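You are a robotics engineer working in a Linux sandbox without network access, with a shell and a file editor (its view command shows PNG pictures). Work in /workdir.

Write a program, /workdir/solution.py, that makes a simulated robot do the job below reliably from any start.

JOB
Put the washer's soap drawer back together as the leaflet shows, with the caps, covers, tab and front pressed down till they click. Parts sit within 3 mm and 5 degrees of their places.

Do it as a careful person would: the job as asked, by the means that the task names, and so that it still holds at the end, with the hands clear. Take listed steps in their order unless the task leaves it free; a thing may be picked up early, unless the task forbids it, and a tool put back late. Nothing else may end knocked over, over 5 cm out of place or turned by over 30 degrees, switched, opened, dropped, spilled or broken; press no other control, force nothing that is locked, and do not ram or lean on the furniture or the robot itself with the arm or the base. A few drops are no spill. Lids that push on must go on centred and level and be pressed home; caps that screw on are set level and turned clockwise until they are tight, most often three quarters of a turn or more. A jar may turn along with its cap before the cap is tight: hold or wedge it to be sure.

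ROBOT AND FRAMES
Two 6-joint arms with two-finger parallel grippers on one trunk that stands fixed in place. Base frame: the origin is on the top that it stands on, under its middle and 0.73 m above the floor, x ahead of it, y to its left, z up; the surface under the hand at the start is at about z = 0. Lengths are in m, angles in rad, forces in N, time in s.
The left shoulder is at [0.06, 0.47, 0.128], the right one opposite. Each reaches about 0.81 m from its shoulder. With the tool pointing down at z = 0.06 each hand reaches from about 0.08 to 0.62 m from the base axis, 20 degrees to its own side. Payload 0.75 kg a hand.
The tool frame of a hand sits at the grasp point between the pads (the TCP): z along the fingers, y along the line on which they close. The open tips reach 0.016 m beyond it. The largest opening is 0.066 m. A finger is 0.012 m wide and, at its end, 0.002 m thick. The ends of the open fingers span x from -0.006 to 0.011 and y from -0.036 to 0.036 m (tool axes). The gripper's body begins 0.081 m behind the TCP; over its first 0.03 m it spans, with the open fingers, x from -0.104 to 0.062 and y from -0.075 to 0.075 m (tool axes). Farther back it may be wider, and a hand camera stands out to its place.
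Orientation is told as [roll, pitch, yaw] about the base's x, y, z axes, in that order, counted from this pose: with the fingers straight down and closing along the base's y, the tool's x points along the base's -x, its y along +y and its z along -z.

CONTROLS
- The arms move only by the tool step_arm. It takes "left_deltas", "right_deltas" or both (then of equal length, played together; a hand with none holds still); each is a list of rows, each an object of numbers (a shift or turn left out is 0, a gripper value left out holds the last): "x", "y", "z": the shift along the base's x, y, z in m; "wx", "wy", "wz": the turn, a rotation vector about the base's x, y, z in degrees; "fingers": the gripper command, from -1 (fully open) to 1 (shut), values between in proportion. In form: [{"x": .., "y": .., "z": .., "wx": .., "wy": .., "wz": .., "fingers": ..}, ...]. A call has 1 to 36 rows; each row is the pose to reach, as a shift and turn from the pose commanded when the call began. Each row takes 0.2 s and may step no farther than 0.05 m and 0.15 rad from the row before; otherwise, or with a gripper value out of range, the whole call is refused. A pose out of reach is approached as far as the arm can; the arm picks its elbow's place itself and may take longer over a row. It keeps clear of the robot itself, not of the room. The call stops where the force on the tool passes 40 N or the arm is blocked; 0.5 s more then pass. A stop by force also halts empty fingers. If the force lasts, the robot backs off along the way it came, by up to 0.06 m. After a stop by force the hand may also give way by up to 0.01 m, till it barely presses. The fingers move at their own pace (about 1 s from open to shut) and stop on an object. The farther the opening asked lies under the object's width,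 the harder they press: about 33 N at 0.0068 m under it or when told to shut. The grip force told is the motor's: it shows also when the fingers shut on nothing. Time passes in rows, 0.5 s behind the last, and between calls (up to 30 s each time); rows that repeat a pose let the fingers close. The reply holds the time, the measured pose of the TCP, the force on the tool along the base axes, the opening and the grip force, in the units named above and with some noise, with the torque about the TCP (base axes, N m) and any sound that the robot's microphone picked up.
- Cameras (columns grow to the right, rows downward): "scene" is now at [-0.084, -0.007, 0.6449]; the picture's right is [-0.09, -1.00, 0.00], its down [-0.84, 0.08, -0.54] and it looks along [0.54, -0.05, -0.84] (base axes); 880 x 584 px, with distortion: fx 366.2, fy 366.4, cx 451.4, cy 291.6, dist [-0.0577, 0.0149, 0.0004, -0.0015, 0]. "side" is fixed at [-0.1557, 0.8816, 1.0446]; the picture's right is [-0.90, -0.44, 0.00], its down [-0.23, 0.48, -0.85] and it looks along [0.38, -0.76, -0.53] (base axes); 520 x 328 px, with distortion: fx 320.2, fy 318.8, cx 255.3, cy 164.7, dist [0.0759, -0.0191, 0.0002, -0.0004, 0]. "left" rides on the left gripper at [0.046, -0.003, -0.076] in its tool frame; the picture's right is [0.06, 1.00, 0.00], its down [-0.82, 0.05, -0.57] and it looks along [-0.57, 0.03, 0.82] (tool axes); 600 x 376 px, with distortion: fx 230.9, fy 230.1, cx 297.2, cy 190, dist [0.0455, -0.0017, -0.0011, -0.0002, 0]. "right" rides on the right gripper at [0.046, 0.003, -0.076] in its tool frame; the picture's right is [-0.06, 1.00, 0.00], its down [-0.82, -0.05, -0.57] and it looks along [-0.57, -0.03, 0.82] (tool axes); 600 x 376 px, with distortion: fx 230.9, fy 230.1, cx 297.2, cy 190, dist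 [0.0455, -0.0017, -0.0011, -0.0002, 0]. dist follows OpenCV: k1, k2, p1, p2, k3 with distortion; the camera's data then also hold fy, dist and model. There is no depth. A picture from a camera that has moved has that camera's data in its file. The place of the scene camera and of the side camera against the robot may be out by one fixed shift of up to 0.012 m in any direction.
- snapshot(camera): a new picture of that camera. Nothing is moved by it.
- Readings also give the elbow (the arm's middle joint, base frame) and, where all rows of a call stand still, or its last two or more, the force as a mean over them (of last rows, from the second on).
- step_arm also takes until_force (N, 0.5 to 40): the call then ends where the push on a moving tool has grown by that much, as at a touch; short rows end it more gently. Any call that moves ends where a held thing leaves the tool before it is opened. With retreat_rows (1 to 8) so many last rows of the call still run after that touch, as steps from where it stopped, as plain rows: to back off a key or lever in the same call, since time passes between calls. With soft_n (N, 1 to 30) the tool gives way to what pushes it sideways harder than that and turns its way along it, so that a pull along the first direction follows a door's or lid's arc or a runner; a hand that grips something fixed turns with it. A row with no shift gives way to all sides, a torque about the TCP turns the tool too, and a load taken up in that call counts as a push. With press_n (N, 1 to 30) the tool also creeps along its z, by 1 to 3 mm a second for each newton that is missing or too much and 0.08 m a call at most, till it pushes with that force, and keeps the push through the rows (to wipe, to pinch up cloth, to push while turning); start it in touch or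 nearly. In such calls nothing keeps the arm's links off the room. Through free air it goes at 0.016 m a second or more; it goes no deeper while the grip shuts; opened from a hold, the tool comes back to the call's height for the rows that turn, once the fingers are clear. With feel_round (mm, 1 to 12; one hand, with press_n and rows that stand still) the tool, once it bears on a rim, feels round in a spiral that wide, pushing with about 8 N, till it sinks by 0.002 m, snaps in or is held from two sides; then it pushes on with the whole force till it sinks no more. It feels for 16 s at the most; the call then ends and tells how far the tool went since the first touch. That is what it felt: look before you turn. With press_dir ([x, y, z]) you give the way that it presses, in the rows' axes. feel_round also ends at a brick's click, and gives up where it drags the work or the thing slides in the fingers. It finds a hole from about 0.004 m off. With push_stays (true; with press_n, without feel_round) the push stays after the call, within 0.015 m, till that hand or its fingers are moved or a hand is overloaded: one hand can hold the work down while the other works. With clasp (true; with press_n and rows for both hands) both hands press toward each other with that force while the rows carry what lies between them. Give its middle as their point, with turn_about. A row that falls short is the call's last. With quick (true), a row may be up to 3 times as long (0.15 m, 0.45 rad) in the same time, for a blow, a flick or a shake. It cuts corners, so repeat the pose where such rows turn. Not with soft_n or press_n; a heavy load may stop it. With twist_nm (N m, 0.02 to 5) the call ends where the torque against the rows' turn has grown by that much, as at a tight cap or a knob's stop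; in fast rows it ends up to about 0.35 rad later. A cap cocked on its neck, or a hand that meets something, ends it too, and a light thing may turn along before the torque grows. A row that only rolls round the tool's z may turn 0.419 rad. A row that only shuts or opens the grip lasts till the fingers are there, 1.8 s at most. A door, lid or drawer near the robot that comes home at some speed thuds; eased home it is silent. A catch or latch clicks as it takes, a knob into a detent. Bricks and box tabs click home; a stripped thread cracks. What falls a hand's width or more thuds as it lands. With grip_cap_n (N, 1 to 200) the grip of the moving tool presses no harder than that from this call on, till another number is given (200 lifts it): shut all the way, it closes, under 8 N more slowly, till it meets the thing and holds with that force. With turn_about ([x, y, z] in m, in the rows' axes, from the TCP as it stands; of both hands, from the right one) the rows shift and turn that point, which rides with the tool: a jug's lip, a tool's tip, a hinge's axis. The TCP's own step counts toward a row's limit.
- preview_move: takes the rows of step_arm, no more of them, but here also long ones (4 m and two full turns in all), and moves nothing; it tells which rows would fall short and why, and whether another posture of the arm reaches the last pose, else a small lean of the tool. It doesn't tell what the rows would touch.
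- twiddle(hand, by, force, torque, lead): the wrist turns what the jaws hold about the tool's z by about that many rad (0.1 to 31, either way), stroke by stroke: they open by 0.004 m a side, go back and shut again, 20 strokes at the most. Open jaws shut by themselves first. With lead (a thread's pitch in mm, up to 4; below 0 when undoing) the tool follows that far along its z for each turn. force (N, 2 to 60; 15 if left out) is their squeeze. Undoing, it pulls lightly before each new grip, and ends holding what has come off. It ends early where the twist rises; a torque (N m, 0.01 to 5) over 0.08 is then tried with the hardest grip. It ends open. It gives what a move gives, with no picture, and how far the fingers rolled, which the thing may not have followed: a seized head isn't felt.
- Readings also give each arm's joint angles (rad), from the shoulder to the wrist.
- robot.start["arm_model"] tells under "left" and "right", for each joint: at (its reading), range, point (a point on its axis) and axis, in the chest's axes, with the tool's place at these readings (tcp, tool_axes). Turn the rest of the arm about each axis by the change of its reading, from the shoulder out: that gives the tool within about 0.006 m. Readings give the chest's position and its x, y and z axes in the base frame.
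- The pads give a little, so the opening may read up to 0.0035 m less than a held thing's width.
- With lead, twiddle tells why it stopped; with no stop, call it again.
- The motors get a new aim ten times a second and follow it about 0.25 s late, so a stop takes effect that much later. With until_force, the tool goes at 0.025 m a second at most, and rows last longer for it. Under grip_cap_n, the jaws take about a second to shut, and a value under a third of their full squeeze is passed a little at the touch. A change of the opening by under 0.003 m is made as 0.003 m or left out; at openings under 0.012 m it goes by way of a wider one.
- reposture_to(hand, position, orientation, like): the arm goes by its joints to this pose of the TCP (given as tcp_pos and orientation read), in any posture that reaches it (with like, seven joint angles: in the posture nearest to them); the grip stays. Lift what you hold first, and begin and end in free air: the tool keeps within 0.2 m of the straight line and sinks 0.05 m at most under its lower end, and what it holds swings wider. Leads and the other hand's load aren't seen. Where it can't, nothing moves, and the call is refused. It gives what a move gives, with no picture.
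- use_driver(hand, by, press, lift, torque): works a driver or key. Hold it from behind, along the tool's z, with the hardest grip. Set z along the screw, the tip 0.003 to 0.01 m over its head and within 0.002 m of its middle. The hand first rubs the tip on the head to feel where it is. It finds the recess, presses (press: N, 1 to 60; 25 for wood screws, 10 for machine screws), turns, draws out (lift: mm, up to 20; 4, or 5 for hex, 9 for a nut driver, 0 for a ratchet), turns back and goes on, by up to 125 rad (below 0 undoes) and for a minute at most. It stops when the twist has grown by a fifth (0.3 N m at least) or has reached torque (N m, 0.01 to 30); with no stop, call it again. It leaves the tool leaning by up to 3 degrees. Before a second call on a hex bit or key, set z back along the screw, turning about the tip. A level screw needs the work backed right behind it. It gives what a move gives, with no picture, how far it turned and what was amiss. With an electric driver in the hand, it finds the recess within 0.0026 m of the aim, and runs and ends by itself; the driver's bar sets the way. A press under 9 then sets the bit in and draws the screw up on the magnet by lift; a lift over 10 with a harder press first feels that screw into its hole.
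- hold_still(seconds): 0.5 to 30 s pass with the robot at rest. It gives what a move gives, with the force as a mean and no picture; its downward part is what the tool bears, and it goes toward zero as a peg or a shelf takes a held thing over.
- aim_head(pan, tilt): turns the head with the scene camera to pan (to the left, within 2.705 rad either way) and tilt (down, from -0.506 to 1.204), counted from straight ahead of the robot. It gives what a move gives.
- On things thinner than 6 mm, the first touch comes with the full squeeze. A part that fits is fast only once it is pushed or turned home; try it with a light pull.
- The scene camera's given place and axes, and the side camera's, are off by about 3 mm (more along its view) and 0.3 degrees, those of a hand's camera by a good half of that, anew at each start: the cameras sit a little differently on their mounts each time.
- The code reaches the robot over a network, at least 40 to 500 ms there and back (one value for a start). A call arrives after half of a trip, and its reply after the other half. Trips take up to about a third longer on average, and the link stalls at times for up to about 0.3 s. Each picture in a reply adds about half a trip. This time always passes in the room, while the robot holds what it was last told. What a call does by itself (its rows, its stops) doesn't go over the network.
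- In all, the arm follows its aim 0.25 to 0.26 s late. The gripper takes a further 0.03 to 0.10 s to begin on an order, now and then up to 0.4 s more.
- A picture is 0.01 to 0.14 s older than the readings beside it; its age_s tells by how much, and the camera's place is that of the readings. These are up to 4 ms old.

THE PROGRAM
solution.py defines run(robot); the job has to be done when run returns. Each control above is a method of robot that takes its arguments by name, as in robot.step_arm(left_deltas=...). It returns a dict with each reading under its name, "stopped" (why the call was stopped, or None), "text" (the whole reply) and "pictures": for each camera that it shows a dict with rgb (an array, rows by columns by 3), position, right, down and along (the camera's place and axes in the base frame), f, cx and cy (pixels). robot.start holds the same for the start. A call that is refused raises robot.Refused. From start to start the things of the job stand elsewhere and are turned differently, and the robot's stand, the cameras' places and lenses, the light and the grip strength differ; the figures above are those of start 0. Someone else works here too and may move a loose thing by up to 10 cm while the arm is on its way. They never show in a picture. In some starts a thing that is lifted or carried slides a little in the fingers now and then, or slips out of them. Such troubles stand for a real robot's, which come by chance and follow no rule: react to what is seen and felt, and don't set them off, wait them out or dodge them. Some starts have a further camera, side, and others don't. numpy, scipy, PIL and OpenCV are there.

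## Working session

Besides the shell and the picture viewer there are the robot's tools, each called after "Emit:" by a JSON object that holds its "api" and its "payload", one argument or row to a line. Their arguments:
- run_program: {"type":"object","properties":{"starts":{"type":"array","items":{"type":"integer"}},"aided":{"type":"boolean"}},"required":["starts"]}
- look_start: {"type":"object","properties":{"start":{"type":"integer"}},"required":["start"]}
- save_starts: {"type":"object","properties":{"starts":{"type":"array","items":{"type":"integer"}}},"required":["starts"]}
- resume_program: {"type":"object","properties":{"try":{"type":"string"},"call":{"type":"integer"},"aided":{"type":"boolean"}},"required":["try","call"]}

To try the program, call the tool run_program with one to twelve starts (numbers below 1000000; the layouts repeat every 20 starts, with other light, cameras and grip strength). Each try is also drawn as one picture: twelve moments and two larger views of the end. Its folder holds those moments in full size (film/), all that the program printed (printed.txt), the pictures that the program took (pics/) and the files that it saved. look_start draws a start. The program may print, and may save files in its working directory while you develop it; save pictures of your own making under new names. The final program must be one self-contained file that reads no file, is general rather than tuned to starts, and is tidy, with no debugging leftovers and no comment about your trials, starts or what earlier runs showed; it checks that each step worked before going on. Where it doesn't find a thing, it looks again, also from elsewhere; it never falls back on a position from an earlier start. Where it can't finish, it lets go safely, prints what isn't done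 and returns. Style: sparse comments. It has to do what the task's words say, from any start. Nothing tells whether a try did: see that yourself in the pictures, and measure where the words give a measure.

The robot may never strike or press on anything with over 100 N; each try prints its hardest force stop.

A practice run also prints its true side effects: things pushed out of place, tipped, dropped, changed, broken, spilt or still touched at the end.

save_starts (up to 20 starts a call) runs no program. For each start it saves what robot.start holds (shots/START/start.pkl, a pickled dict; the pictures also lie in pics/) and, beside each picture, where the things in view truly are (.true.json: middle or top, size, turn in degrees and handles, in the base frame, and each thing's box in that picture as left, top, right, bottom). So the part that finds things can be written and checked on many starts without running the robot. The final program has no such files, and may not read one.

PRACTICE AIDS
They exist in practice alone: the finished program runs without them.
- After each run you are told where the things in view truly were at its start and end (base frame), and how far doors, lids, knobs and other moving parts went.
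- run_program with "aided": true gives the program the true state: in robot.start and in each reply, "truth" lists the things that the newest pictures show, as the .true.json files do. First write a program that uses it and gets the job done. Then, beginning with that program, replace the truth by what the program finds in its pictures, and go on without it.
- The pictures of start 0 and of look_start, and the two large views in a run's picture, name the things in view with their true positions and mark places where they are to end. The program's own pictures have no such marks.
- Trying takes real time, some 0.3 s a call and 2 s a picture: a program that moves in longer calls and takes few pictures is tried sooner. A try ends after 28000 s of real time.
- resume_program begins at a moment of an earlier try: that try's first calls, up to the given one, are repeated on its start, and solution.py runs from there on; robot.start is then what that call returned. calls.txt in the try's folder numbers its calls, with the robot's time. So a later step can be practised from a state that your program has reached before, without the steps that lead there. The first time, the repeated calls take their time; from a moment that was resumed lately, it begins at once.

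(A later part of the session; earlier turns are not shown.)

View /workdir/v/s125.png

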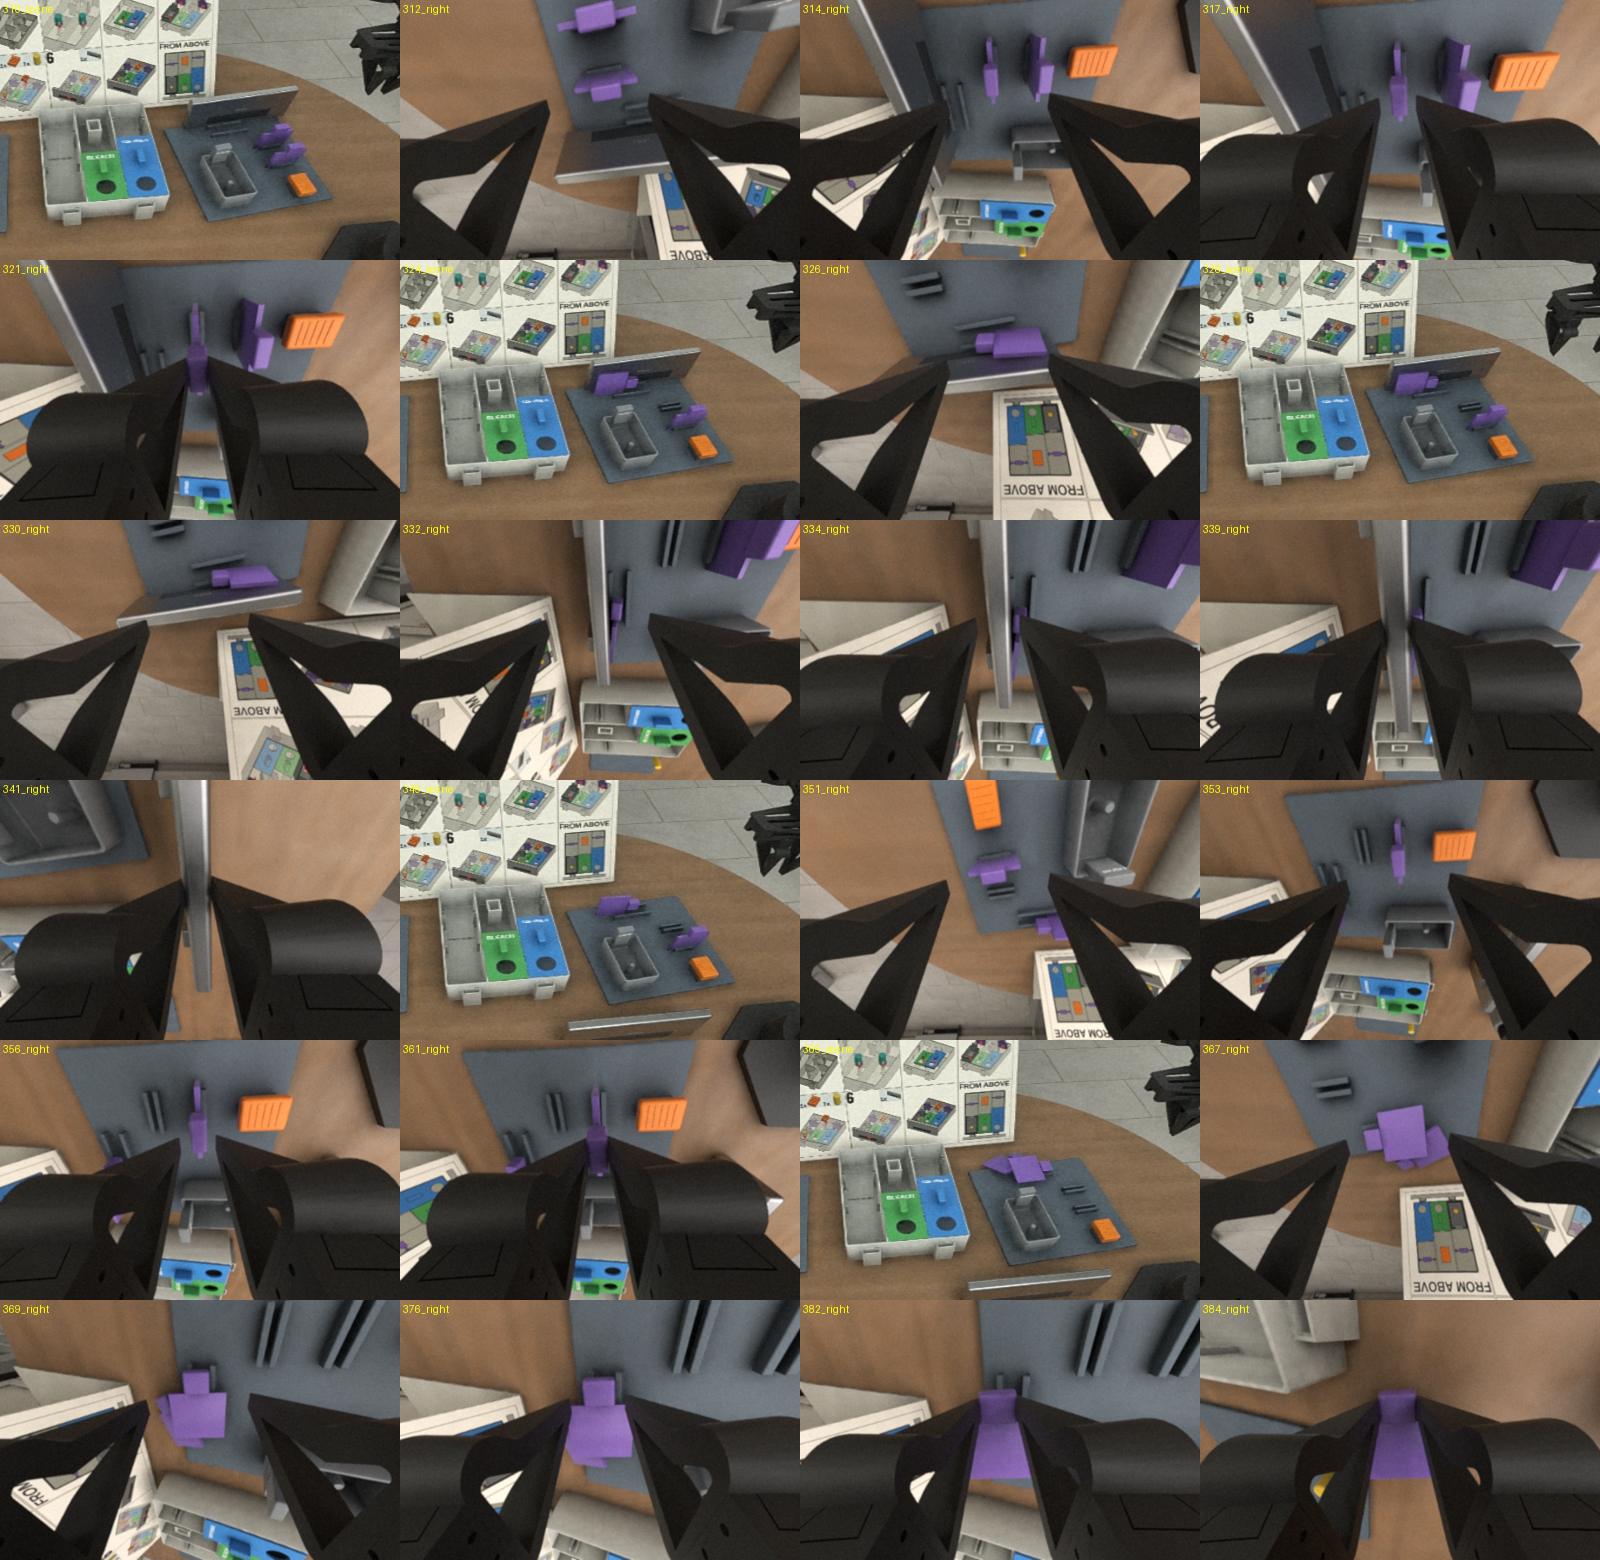

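```bash
cd /workdir; cat dev/src/7_plans.py dev/src/8_job.py
```

```text
# ---------------------------------------------------------------- plans

SPARE = [(0.17, -0.015), (0.17, -0.09), (0.17, 0.06), (0.15, -0.16), (0.15, 0.13), (0.13, -0.23), (0.13, 0.2)]


def ways_to_hold(thing):
    """The thing's poses in the tool's frame, with their grips and costs."""
    ways = []
    for grip, side, tilt in itertools.product(thing.grips, (1, -1)[thing.round:], range(-176, 180, 8)):
        y = side * grip.axis
        z = turn(tilt * DEG * y) @ unit(y * y[2] - Z)
        R = np.c_[np.cross(y, z), y, z]
        for shallow in (0, 0.003)[:1 + grip.square]:
            tool = backed(pose(grip.point - R @ PAD, R), shallow)
            if thing.shape.distance(apply(tool, np.vstack(hand_solids(grip.width + 0.005)))).min() > 0.001:
                ways.append((inv(tool), grip, grip.cost + shallow / 0.002))
    return ways


class Move:
    """An arm takes a thing at pose start, holds it at pose hold in its tool frame, and brings it to goal."""

    def __init__(self, arm, hold, grip, start, goal, seats):
        self.arm, self.hold, self.grip, self.start, self.goal, self.seats = arm, hold, grip, start, goal, seats
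        self.steady = True


class Planner:
    def __init__(self, world):
        self.world, self.holds, self.misses = world, {}, []

    @staticmethod
    def strain(arm, T):
        """How awkward tool poses are."""
        (yaw, ahead), stretch = arm.heading(T), arm.stretch(T)
        cost = (lean(T) / (20 * DEG)) ** 2 + 0.4 * ((yaw - ahead) / (90 * DEG)) ** 2 + 0.4 * (stretch > 0.57)
        return np.where((lean(T) < 62 * DEG) & (0.22 < stretch) & (stretch < REACH) & (abs(yaw - ahead) < 2.8), cost, np.inf)

    def fits(self, arm, T, width, floor, rise, thing, margin=0.0015):
        """Whether the arm has room with its tool at T and on its way there, and can rise from there."""
        hand = np.vstack(hand_solids(width))
        if apply(T, hand)[:, 2].min() < floor + margin or arm.stretch(shifted(T, rise * Z)) > REACH:
            return False
        if any(self.world.clearance(apply(backed(T, back), hand), thing) < margin for back in (0, 0.015, 0.03)):
            return False
        return self.world.clearance(arm.links(T), thing) > LINK and arm.can_reach(T) and arm.can_reach(shifted(T, rise * Z))

    def spare_places(self, thing, R):
        """Free places for a thing turned by R on the table before the tub."""
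        for spot in SPARE[::-1] if thing.in_the_way else SPARE:
            T = pose((*spot, 0) - R @ thing.shape.centre, R)
            T = shifted(T, -thing.lowest(T) * Z)
            P = apply(T, thing.shape.points[::3])
            if self.world.clearance(P, thing) > 0.02 and norm(P[:, :2]).min() > 0.085:
                yield T

    def plan(self, thing):
        """The next move on a thing's way to its seat; first it may have to be stood up, or just got out of a fix."""
        if thing.top_known and not thing.in_the_way:
            move = self.first_move(thing, thing.stands, True)
            if not move and thing.button is None:
                move = self.first_move(thing, thing.stands, True, short=0.02)
        else:
            move = self.first_move(thing, thing.stands, False, thing.stands[0][2, 2])
        return move or self.plan_rescue(thing)

    def plan_rescue(self, thing):
        """A move that brings a thing to the open table, tipped as it is."""
        move = self.first_move(thing, [thing.place()[:3, :3]], False)
        if not move:
            raise Blocked(f"no hand can bring the {thing.name} from where it is to its place")
        move.steady = False
        return move

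    def first_move(self, thing, stands, seats, upright=-1, short=0.0):
        """The first of the easiest moves, by way of rests on the table, to the seat or to a rest that is so upright.

        A part may be let go so far short of its seat, to slide the rest of the way.
        """
        arms, held = self.world.arms, thing.holder
        if thing not in self.holds:
            self.holds[thing] = ways_to_hold(thing)
        holds = ([(thing.T, held.grip, 0)] if held else []) + self.holds[thing]
        turns = [turn(yaw * DEG * Z) @ R for R in stands for yaw in range(0, 45 if thing.round and R[2, 2] > 0.9 else 360, 45)]
        rests = [T for R in turns for T in itertools.islice(self.spare_places(thing, R), 2)]
        seat = thing.goal() @ pose(short * Z) if seats else thing.place()
        stances = np.array([thing.spun(T) for T in (thing.place(), *rests, seat)])
        tools = stances[:, None] @ np.array([inv(hold[0]) for hold in holds])[:, None]
        cost = np.stack([self.strain(arm, tools) for arm in arms], 1)  # by stance, arm, hold and spin
        checked, last = np.zeros(cost.shape, bool), len(stances) - 1
        cost[last] = 2 * cost[last] if seats else np.inf
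        for miss in self.misses:
            cost += 2.5 * (abs(tools - miss) * (1, 1, 1, 15) < 0.3).all((-2, -1))[:, None]
        if held:
            cost[0], checked[0] = np.inf, True
            cost[0, arms.index(held), 0, 0] = 0
        ends = np.r_[False, (stances[1:-1, 0, 2, 2] > upright - 0.01) & (not seats), seats]

        def holds_up(n, a, h, s):
            if not checked[n, a, h, s]:
                T, checked[n, a, h, s] = stances[n, s], True
                rise = max(thing.travel + 0.012 - short, 0.08 - T[2, 3]) if n == last else 0.04
                margin = 0.0015 if holds[h][1].square and not (held and h == 0) else -0.001
                if not self.fits(arms[a], tools[n, h, s], holds[h][1].opening, thing.lowest(T), rise, thing, margin):
                    cost[n, a, h, s] = np.inf
            return np.isfinite(cost[n, a, h, s])

        while path := cheapest_path(cost, np.array([hold[2] for hold in holds]) + 1.5, ends):
            if all([holds_up(*grasp) for grasp in path]):
                (_, a, h, s), (n, _, _, t) = path[:2]
                return Move(arms[a], *holds[h][:2], stances[0, s], stances[n, t], n == last)

    def viewpoints(self, arm, point, distances, cost):
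        """Tool poses from which the hand's camera looks at a point, best first; cost rates yaw, tilt and distance."""
        options = itertools.product(np.arange(-180, 180, 15) * DEG, np.arange(0, 50, 12) * DEG, distances)
        for yaw, tilt, distance in sorted(options, key=lambda option: cost(*option)):
            T = pointing((0, 0, 0), yaw, tilt)
            T = shifted(T, point - apply(T, arm.mount[:3, 3] + distance * turn(-19 * DEG * Y) @ Z))
            if arm.stretch(T) < 0.575 and apply(T, HAND)[:, 2].min() > 0.06 and self.room(arm, T, HAND) > 0.025:
                if arm.can_reach(T):
                    yield T

    def over(self, arm, point, distance, yaw=0.0, tilt=0.0):
        return next(self.viewpoints(arm, point, distance + np.array([0, 0.03, 0.06, 0.1]),
                                    lambda y, t, d: 1 - np.cos(y - yaw) + 3 * (t - tilt) ** 2 + 6 * d), None)

    def beside(self, arm, point, worker_poses, failures):
        """The way to a view across that of the working hand; another one after each failure."""
        across = self.world.other(arm).heading(worker_poses[0])[0] + (0, 0.6, -0.6)[failures % 3]
        views = self.viewpoints(arm, point, (0.15, 0.175, 0.2, 0.23, 0.27),
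                                lambda y, t, d: 2 * np.cos(y - across) ** 2 + 4 * (t - 0.6) ** 2 + 12 * d)
        views = (T for T in views if all(self.world.arm_gap(arm, T, other) > 0.022 for other in worker_poses))
        return next(filter(None, (self.route(arm, T, OPEN) for T in itertools.islice(views, 25))), None)

    def fingertip(self, thing):
        """The arm and tool pose that put shut fingers on a part's button from above."""
        options = []
        for arm, yaw, tilt in itertools.product(self.world.arms, range(-180, 180, 15), (0, 8, 16, 24)):
            T = pointing((0, 0, 0), yaw * DEG, tilt * DEG)
            T = shifted(T, apply(thing.place(), thing.button) - apply(T, TIP))
            options.append((self.strain(arm, T) + tilt / 8, len(options), arm, T))
        for _, _, arm, T in sorted(options):
            if self.fits(arm, shifted(T, 0.003 * Z), 0, 0, 0.025, thing):
                return arm, T
        raise Trouble("no hand has room to press")

    def room(self, arm, T, load):
        """How far the arm and the points load of its tool keep from all things and the mast, and above the mats."""
        P = apply(T, load)
        return min(self.world.clearance(P), P[:, 2].min() - 0.018, norm(P[:, :2]).min() - MAST + 0.02,
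                   self.world.clearance(arm.links(T)) - LINK + 0.015)

    def route(self, arm, B, width):
        """Poses that lead to B, rising as far as is needed to clear all things; None if there is no such way."""
        A, load = arm.tool(), np.vstack(hand_solids(width))
        if arm.held:
            load = np.vstack([load, apply(arm.held.T, arm.held.shape.points[::5])])
        gap = min(0.015, self.world.arm_gap(arm, A) - 0.005)
        low, high = sorted((A[2, 3], B[2, 3]))
        least = 0.125 if not arm.held and norm(A[:2, 3] - B[:2, 3]) > 0.06 else 0
        for top in np.r_[max(low, least), np.arange(max(high, least), 0.36, 0.015)]:
            up, over = arm.above(A, top), arm.above(B, top)
            rise, across, sink = (arm.line(P, Q, step) if abs(P - Q).max() > 1e-6 else []
                                  for P, Q, step in ((A, up, 0.04), (up, over, 0.04), (over, B, 0.025)))
            if not arm.can_follow(rise + across, 0.07):
                across = arm.swing(up, over)
            across = [shifted(T, 1.3 * max(MAST + 0.005 - norm(apply(T, load)[:, :2]).min(), 0) * X) for T in across]
            if all(self.room(arm, T, load) > 0.012 for P, Q in zip([up] + across, across + [over])
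                   for T in arm.between(P, Q, (0, 0.33, 0.67))):
                poses = rise + across + sink or [B]
                smooth = arm.can_follow(poses, 0.02) or not arm.at_ease(arm.q, 0.04)
                return poses if smooth and all(self.world.arm_gap(arm, T) > gap for T in poses) else None


def cheapest_path(cost, hold_cost, ends):
    """The grasps (stance, arm, hold, spin), taking and leaving in turn, that lead from stance 0 to one of the ends."""
    least, to_go = cost.min(3), np.where(ends, 0, np.inf)
    for _ in range(5):
        arriving = least + to_go[:, None, None]
        arriving[0] = np.inf
        leaving = 0.5 * least + hold_cost + arriving.min(0)
        to_go = np.where(ends, 0, leaving.min((1, 2)))
    path, here = [], 0
    while np.isfinite(to_go[0]) and not ends[here]:
        a, h = np.unravel_index(leaving[here].argmin(), leaving[here].shape)
        there = arriving[:, a, h].argmin()
        path += [(n, a, h, cost[n, a, h].argmin()) for n in (here, there)]
        here = there
    return path


# ---------------------------------------------------------------- the job

class Job:
    def __init__(self, robot):
        self.robot, self.world = robot, World(robot)
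        self.planner, self.arms, self.tub = Planner(self.world), self.world.arms, self.world.tub
        self.mishaps, self.gaze = (Trouble, robot.Refused, np.linalg.LinAlgError), None

    def travel(self, arm, T, width=None):
        """Takes a hand to T, and first the other one away if it is in the way or near there."""
        other, span = self.world.other(arm), max(width or 0, arm.width)
        poses = self.planner.route(arm, T, span)
        if (not poses or self.world.arm_gap(arm, T) < 0.07) and not other.held and T is not arm.rest:
            self.park(other)
            poses = self.planner.route(arm, T, span)
        if not poses:
            raise Trouble(f"the {arm.name} hand finds no way")
        arm.follow(poses, width)

    def park(self, *arms):
        away = [arm for arm in arms if norm(arm.tool()[:3, 3] - arm.rest[:3, 3]) > 0.03]
        for arm in sorted(away, key=lambda a: not self.planner.route(a, a.rest, a.width)):
            self.travel(arm, arm.rest)

    def gazes(self):
        for gaze in ((-0.1, 0.95), (0.35, 1.05), (-0.55, 1.05)):
            if gaze != self.gaze:
                self.gaze = gaze
                self.robot.aim_head(pan=gaze[0], tilt=gaze[1])
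            yield self.world.snap(self.world.head)

    def overview(self):
        """Looks from the head where the tub and the loose things are now."""
        world, head = self.world, self.world.head
        self.park(*self.arms)
        known = self.tub.T is not None
        seen = any(known and world.track(head, self.tub) or world.find(head, self.tub) for _ in self.gazes())
        if not seen and not any(known and world.track(head, self.tub, lenient=True) for _ in self.gazes()):
            raise Trouble("the tub is not in sight")
        loose = sorted((t for t in world.things[1:] if not t.holder), key=lambda t: (t is not world.leaflet, not t.shape.hue))
        lost = [t for t in loose if t.T is None or not world.track(head, t)]
        for thing in lost:
            world.forget(thing)
        for thing in lost:
            world.find(head, thing)

    def survey(self):
        """Finds all things, then learns each arm's errors from views of the tub."""
        for arm in self.arms:
            arm.move(arm.rest, OPEN)
        self.overview()
        for arm in self.arms:
            for yaw, tilt in ((50, 12), (0, 12), (85, 36)):
                T = self.planner.over(arm, apply(self.tub.T, (-0.03, 0, 0.05)), 0.2, -arm.side * yaw * DEG, tilt * DEG)
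                if T is not None:
                    self.travel(arm, T)
                    if not self.world.look(arm, [self.tub]):
                        self.overview()
            self.park(arm)
        for thing in self.world.parts:
            if not thing.shape.hue and thing.T is not None and thing.T[2, 2] < 0.99:
                self.inspect(thing, thing.middle())

    def inspect(self, thing, spot, yaw=0, farther=0.0):
        """Searches for a thing with a hand's camera above a spot."""
        world, distance = self.world, 0.135 + 0.4 * max(thing.shape.size) + farther
        for arm in sorted(self.arms, key=lambda a: norm(spot - a.shoulder)):
            T = self.planner.over(arm, spot, distance, arm.side * yaw * DEG)
            if T is not None:
                self.travel(arm, T, OPEN)
                world.look(arm, [self.tub])
                world.forget(thing)
                thing.last_seen = spot
                return world.find(arm, thing, distance)
        return False

    def locate(self, thing):
        """Finds how a thing lies: where the head sees it, else with the hands all over the table."""
        world = self.world
        for _ in range(2):
            self.overview()
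            if any(self.inspect(thing, thing.middle(), yaw) for yaw in (0, -80)):
                return
        thing.backdrop = None
        self.park(*self.arms)
        if any(world.find(world.head, thing) and self.inspect(thing, thing.middle()) for _ in self.gazes()):
            return
        for spot in (thing.last_held, *itertools.product((0.42, 0.2), (-0.1, -0.35, 0.15, -0.6, 0.4), (0,))):
            if self.inspect(thing, np.array(spot), 0, 0.08) and self.inspect(thing, thing.middle()):
                return
        thing.last_seen = thing.last_held
        raise Blocked(f"the {thing.name} is not in sight")

    def approach(self, thing):
        """Plans a move and brings its hand before the thing, until the hand's camera bears the plan out."""
        world = self.world
        for _ in range(4):
            move = self.planner.plan(thing)
            arm, grasp, settled = move.arm, move.start @ inv(move.hold), thing.top_known
            world.rename(thing, move.start)
            self.planner.misses.append(grasp)
            cramped = any(world.clearance(apply(backed(grasp, back), HAND)) < 0.004 for back in (0.024, 0.04, 0.055))
            if cramped:
                arm.set_fingers(move.grip.opening)
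            before = backed(grasp, 0.055)
            self.travel(arm, arm.between(before, before, [1])[0], None if cramped else OPEN)
            if not world.look(arm, [thing]):
                break
            self.planner.misses.pop()
            if not settled:
                world.check_top(arm.view, thing)
            if thing.is_near(thing.place(), move.start, 12, 10) and settled == thing.top_known:
                world.rename(thing, thing.spun_like(thing.place(), move.start))
                return move
        raise Trouble(f"the {thing.name} is not where it was seen")

    def pick(self, thing, move):
        world, arm = self.world, move.arm
        before = backed(thing.place() @ inv(move.hold), 0.024)
        self.planner.misses.append(thing.place() @ inv(move.hold))
        arm.move(before, move.grip.opening, 0.02)
        arm.settle(before, 0.0015)
        if not world.look(arm, [thing]):
            raise Trouble(f"the {thing.name} is gone")
        grasp = thing.place() @ inv(move.hold)
        if norm(backed(grasp, 0.024)[:3, 3] - arm.tool()[:3, 3]) > 0.003:
            arm.settle(backed(grasp, 0.024), 0.0015)
        arm.close_in(grasp)
        world.note_backdrop(thing)
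        if move.grip.square:
            arm.set_fingers(0)
            if not -0.0045 < arm.width - move.grip.width < 0.003:
                raise Trouble(f"the hand missed the {thing.name}")
            world.clasp(thing, move)
            arm.slipped = False
            arm.slide(0.04 * Z)
        else:
            self.scoop(thing, move)
        self.planner.misses.pop()

    def scoop(self, thing, move):
        """Slides the lower fingertip along the table under a thing's edge, grips it and lifts it."""
        arm = move.arm
        arm.clicked = False
        arm.lower(0.008, 3)
        arm.ease()
        arm.slide(0.011 * unit(arm.tool()[:3, 2] * (1, 1, 0)), 0.003)
        arm.set_fingers(0)
        arm.slipped = False
        arm.slide(0.09 * Z, 0.006)
        if arm.width < 0.012:
            raise Trouble(f"the hand missed the {thing.name}")
        self.world.wedge(thing, move)

    def check_hold(self, thing):
        """Looks how a thing sits in the fingers, as it may have slid; false if it shows that it sits otherwise."""
        arm = thing.holder
        if arm.has_lost_hold():
            raise Trouble(f"the {thing.name} has slipped out")
        view = self.world.snap(arm)
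        if len(trace(view, thing.shape, thing.place())[0]) < 22:
            return True
        for _ in range(3):
            if self.world.track(arm, thing):
                return True
            self.world.loosen(thing, 1.5 * sliding(thing))
        return False

    def let_go(self, thing):
        arm = thing.holder
        self.world.rebase(thing, None)
        self.world.loosen(thing, doubt(thing, thing.T, 1, 2))
        arm.ease()
        arm.set_fingers(min(arm.width + 0.012, OPEN))
        arm.draw_back(-0.045 * arm.tool()[:3, 2])

    def set_down(self, thing, move):
        world, arm, goal = self.world, thing.holder, move.goal
        self.travel(arm, shifted(goal @ inv(thing.T), 0.03 * Z))
        self.check_hold(thing)
        arm.move(shifted(goal @ inv(thing.T), 0.01 * Z), step=0.015)
        arm.clicked = False
        arm.lower(thing.lowest(thing.place()) + 0.01, 4)
        self.let_go(thing)
        T = pose(thing.T[:3, 3], righting(thing.T[:3, :3] @ goal[2, :3], Z) @ thing.T[:3, :3])
        world.reset(thing, shifted(T, -thing.lowest(T) * Z), (2, 2, 0.3), (0.3, 0.3, 3))
        thing.in_the_way = False
        if not move.steady:
            world.forget(thing)

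    def line_up(self, thing, move):
        """Looks at a held part and the tub with both hands' cameras."""
        world, arm = self.world, move.arm
        world.loosen(self.tub, doubt(self.tub, self.tub.T, (0.2, 0.2, 0), (0, 0, 0.1)))
        things = list(dict.fromkeys([self.tub, thing.host, thing]))
        seen = [t for eye in (world.other(arm), arm) for t in world.look(eye, things)]
        if self.tub not in seen:
            self.back_off()
            self.overview()
            raise Trouble("the tub had been moved")
        if thing not in seen or not thing.is_near(thing.T, move.hold, 4, 7):
            thing.unseen += thing not in seen
            raise Trouble(f"the {thing.name} has slid in the fingers")

    def insert(self, thing, move):
        """Lines a held part up over its seat, lowers it and presses it home."""
        world, arm, watcher = self.world, move.arm, self.world.other(move.arm)
        end = inv(thing.goal()) @ move.goal
        spin, short = thing.spun_like(np.eye(4), end), 0.025 * (end[2, 3] > 0.01)

        def tool_at(height):
            return thing.goal() @ pose(height * Z) @ spin @ inv(thing.T)

        def height():
            return (inv(thing.goal()) @ thing.place())[2, 3]

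        near, foot, down = thing.travel + 0.007, thing.T[:3, 3], unit(0.1 * self.tub.T[:3, 0] - Z)
        self.travel(arm, tool_at(max(near + 0.005, 0.07 - thing.goal()[2, 3])))
        way = self.planner.beside(watcher, apply(thing.goal(), (near + 0.01) * Z), (arm.tool(), tool_at(0)), thing.unseen)
        if way:
            watcher.follow(way, OPEN)
        self.line_up(thing, move)
        for _ in range(3):
            aim = tool_at(near)
            arm.settle(aim, 0.0012, foot, down)
            self.line_up(thing, move)
            if norm(apply(aim, foot) - apply(tool_at(near), foot)) < 0.0015:
                break
        # Bearing down drives the hand outward, so it aims at the near side of a funnel.
        aside = 0.55 * thing.funnel * unit((arm.shoulder - thing.middle()) * (1, 1, 0))
        aside += min(thing.tries // 2, 2) * 0.0005 * turn(2.4 * thing.tries * Z) @ X
        thing.tries += 1
        arm.settle(shifted(tool_at(thing.travel + 0.003), aside), 0.0005, foot, down)
        arm.clicked, stiff = False, thing.button is not None and not thing.round
        arm.lower(height() - (short or -0.005), 7)
        if stiff and height() < 0.5 * thing.travel:
            arm.lower(height() - 0.002, 12)
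        if height() > max(0.004, 0.25 * thing.travel, short + 0.003) and not arm.clicked:
            raise Trouble(f"the {thing.name} did not go in")
        if stiff:
            arm.press(33)
        self.let_go(thing)
        world.reset(thing, thing.seat @ spin, (0.7, 0.7, 0.4), (0.3, 0.3, 0.8), thing.host)
        if thing.button is None:
            seen = [t for eye in (watcher, arm) for t in world.look(eye, [self.tub, thing])]
            self.confirm(thing, thing in seen and thing.is_seated(thing.place()))
        else:
            self.confirm(thing, arm.clicked or self.press(thing))

    def press(self, thing):
        """Presses a part down with shut fingers, and tells whether it clicked."""
        arm, T = self.planner.fingertip(thing)
        self.travel(arm, shifted(T, 0.02 * Z), 0)
        arm.settle(shifted(T, 0.005 * Z), 0.001, TIP, -Z)
        arm.clicked = False
        arm.lower(0.012, 7)
        arm.press(35)
        arm.draw_back(0.04 * Z)
        return arm.clicked

    def confirm(self, thing, home):
        if not home:
            raise Trouble(f"the {thing.name} does not sit right")
        self.world.accept(thing)

    def back_off(self):
        """Frees the hands after a mishap."""
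        for arm in self.arms:
            if arm.held and not arm.has_lost_hold():
                arm.draw_back(max(0.085 - arm.held.lowest(arm.held.place()), 0.005) * Z)
                arm.set_fingers(0)
            if arm.held and arm.has_lost_hold():
                self.world.forget(arm.held)
            T = arm.tool()
            if not arm.held and self.planner.room(arm, T, np.vstack(hand_solids(arm.width))) < 0.012:
                if arm.width > 0.003:
                    arm.set_fingers(min(arm.width + 0.006, OPEN))
                arm.draw_back(-0.05 * T[:3, 2])

    def carry(self, thing):
        """Takes a held thing one move nearer to its place."""
        move = self.planner.plan(thing) if self.check_hold(thing) else self.planner.plan_rescue(thing)
        self.planner.misses.append(move.goal @ inv(move.hold))
        if move.seats:
            self.insert(thing, move)
        else:
            self.set_down(thing, move)
        if move.steady:
            self.planner.misses.pop()

    def make_room(self, thing):
        """Stands the nearest loose part aside."""
        loose = [t for t in self.world.parts if t is not thing and t.T is not None and not t.holder]
        gaps = [t.shape.distance(apply(inv(t.T), [thing.middle()]))[0] - max(thing.shape.size) / 2 for t in loose]
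        if not thing.in_the_way and min(gaps, default=1) < 0.06:
            other = loose[np.argmin(gaps)]
            other.in_the_way = True
            self.work_on(other, lambda: not other.in_the_way)

    def work_on(self, thing, done):
        """Moves a part until done() says so, finding it anew after each mishap."""
        self.planner.misses, pressed, patience = [], False, 18
        failure = Trouble(f"the {thing.name} could not be brought to its place")
        while patience > 0:
            patience -= 1
            try:
                if thing.holder not in self.arms:
                    if not thing.inspected:
                        self.locate(thing)
                    if thing.is_seated(thing.place()) and not pressed:
                        pressed = True
                        return self.confirm(thing, thing.button is None or self.press(thing))
                    self.pick(thing, self.approach(thing))
                self.carry(thing)
                if done():
                    return
            except self.mishaps as mishap:
                failure = mishap
                self.back_off()
                if thing.holder not in self.arms:
                    self.world.forget(thing)
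                if isinstance(mishap, Blocked) and thing.holder:
                    self.lay_down(thing.holder)
                elif isinstance(mishap, Blocked):
                    patience -= 2
                    self.make_room(thing)
        raise failure

    def lay_down(self, arm):
        """Lowers what a hand holds onto whatever lies under it."""
        arm.clicked = False
        arm.lower(arm.held.lowest(arm.held.place()) + 0.01, 4)
        thing = arm.held
        self.let_go(thing)
        self.world.forget(thing)

    def finish(self):
        """Lets go of everything and takes the hands clear."""
        for attempt in range(4):
            try:
                for arm in self.arms:
                    if arm.held and attempt < 2:
                        self.set_down(arm.held, self.planner.plan_rescue(arm.held))
                    elif arm.held:
                        self.lay_down(arm)
                return self.park(*self.arms)
            except self.mishaps:
                self.back_off()

    def run(self):
        try:
            self.survey()
            for thing in self.world.parts:
                self.work_on(thing, lambda: thing.home)
        except self.mishaps as mishap:
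            print(f"Stopped: {mishap}.")
        self.finish()
        undone = [thing.name for thing in self.world.parts if not thing.home]
        print(f"Not fitted: {', '.join(undone)}." if undone else "The soap drawer is together.")


def run(robot):
    Job(robot).run()
```

```bash
cd /workdir; for d in runs/01[47]_* runs/021_* ; do if [ -f $d/debug.txt ]; then n=$(grep -c -i "slipped out" $d/debug.txt); if [ $n -gt 0 ]; then echo "== $d"; grep -i "slipped out\|slid in" $d/debug.txt | cut -c1-160; fi; fi; done; ls runs | sed 's/_start.*//' | uniq -c
```

```text
== runs/017_start1000
[156 343s] TROUBLE the softener cap has slipped out
      1 002
      1 003
      1 004
      3 005
      2 006
      2 007
      1 008
      1 009
      2 010
      1 011
      3 012
      4 013
     12 014
     12 015
     12 016
     12 017
     12 018
      6 019
      8 020
     12 021
     10 022
     10 023
      1 025
      1 026
      1 027
     10 028
     10 029
      1 031
      1 032
     10 033
      1 035
     10 036
```

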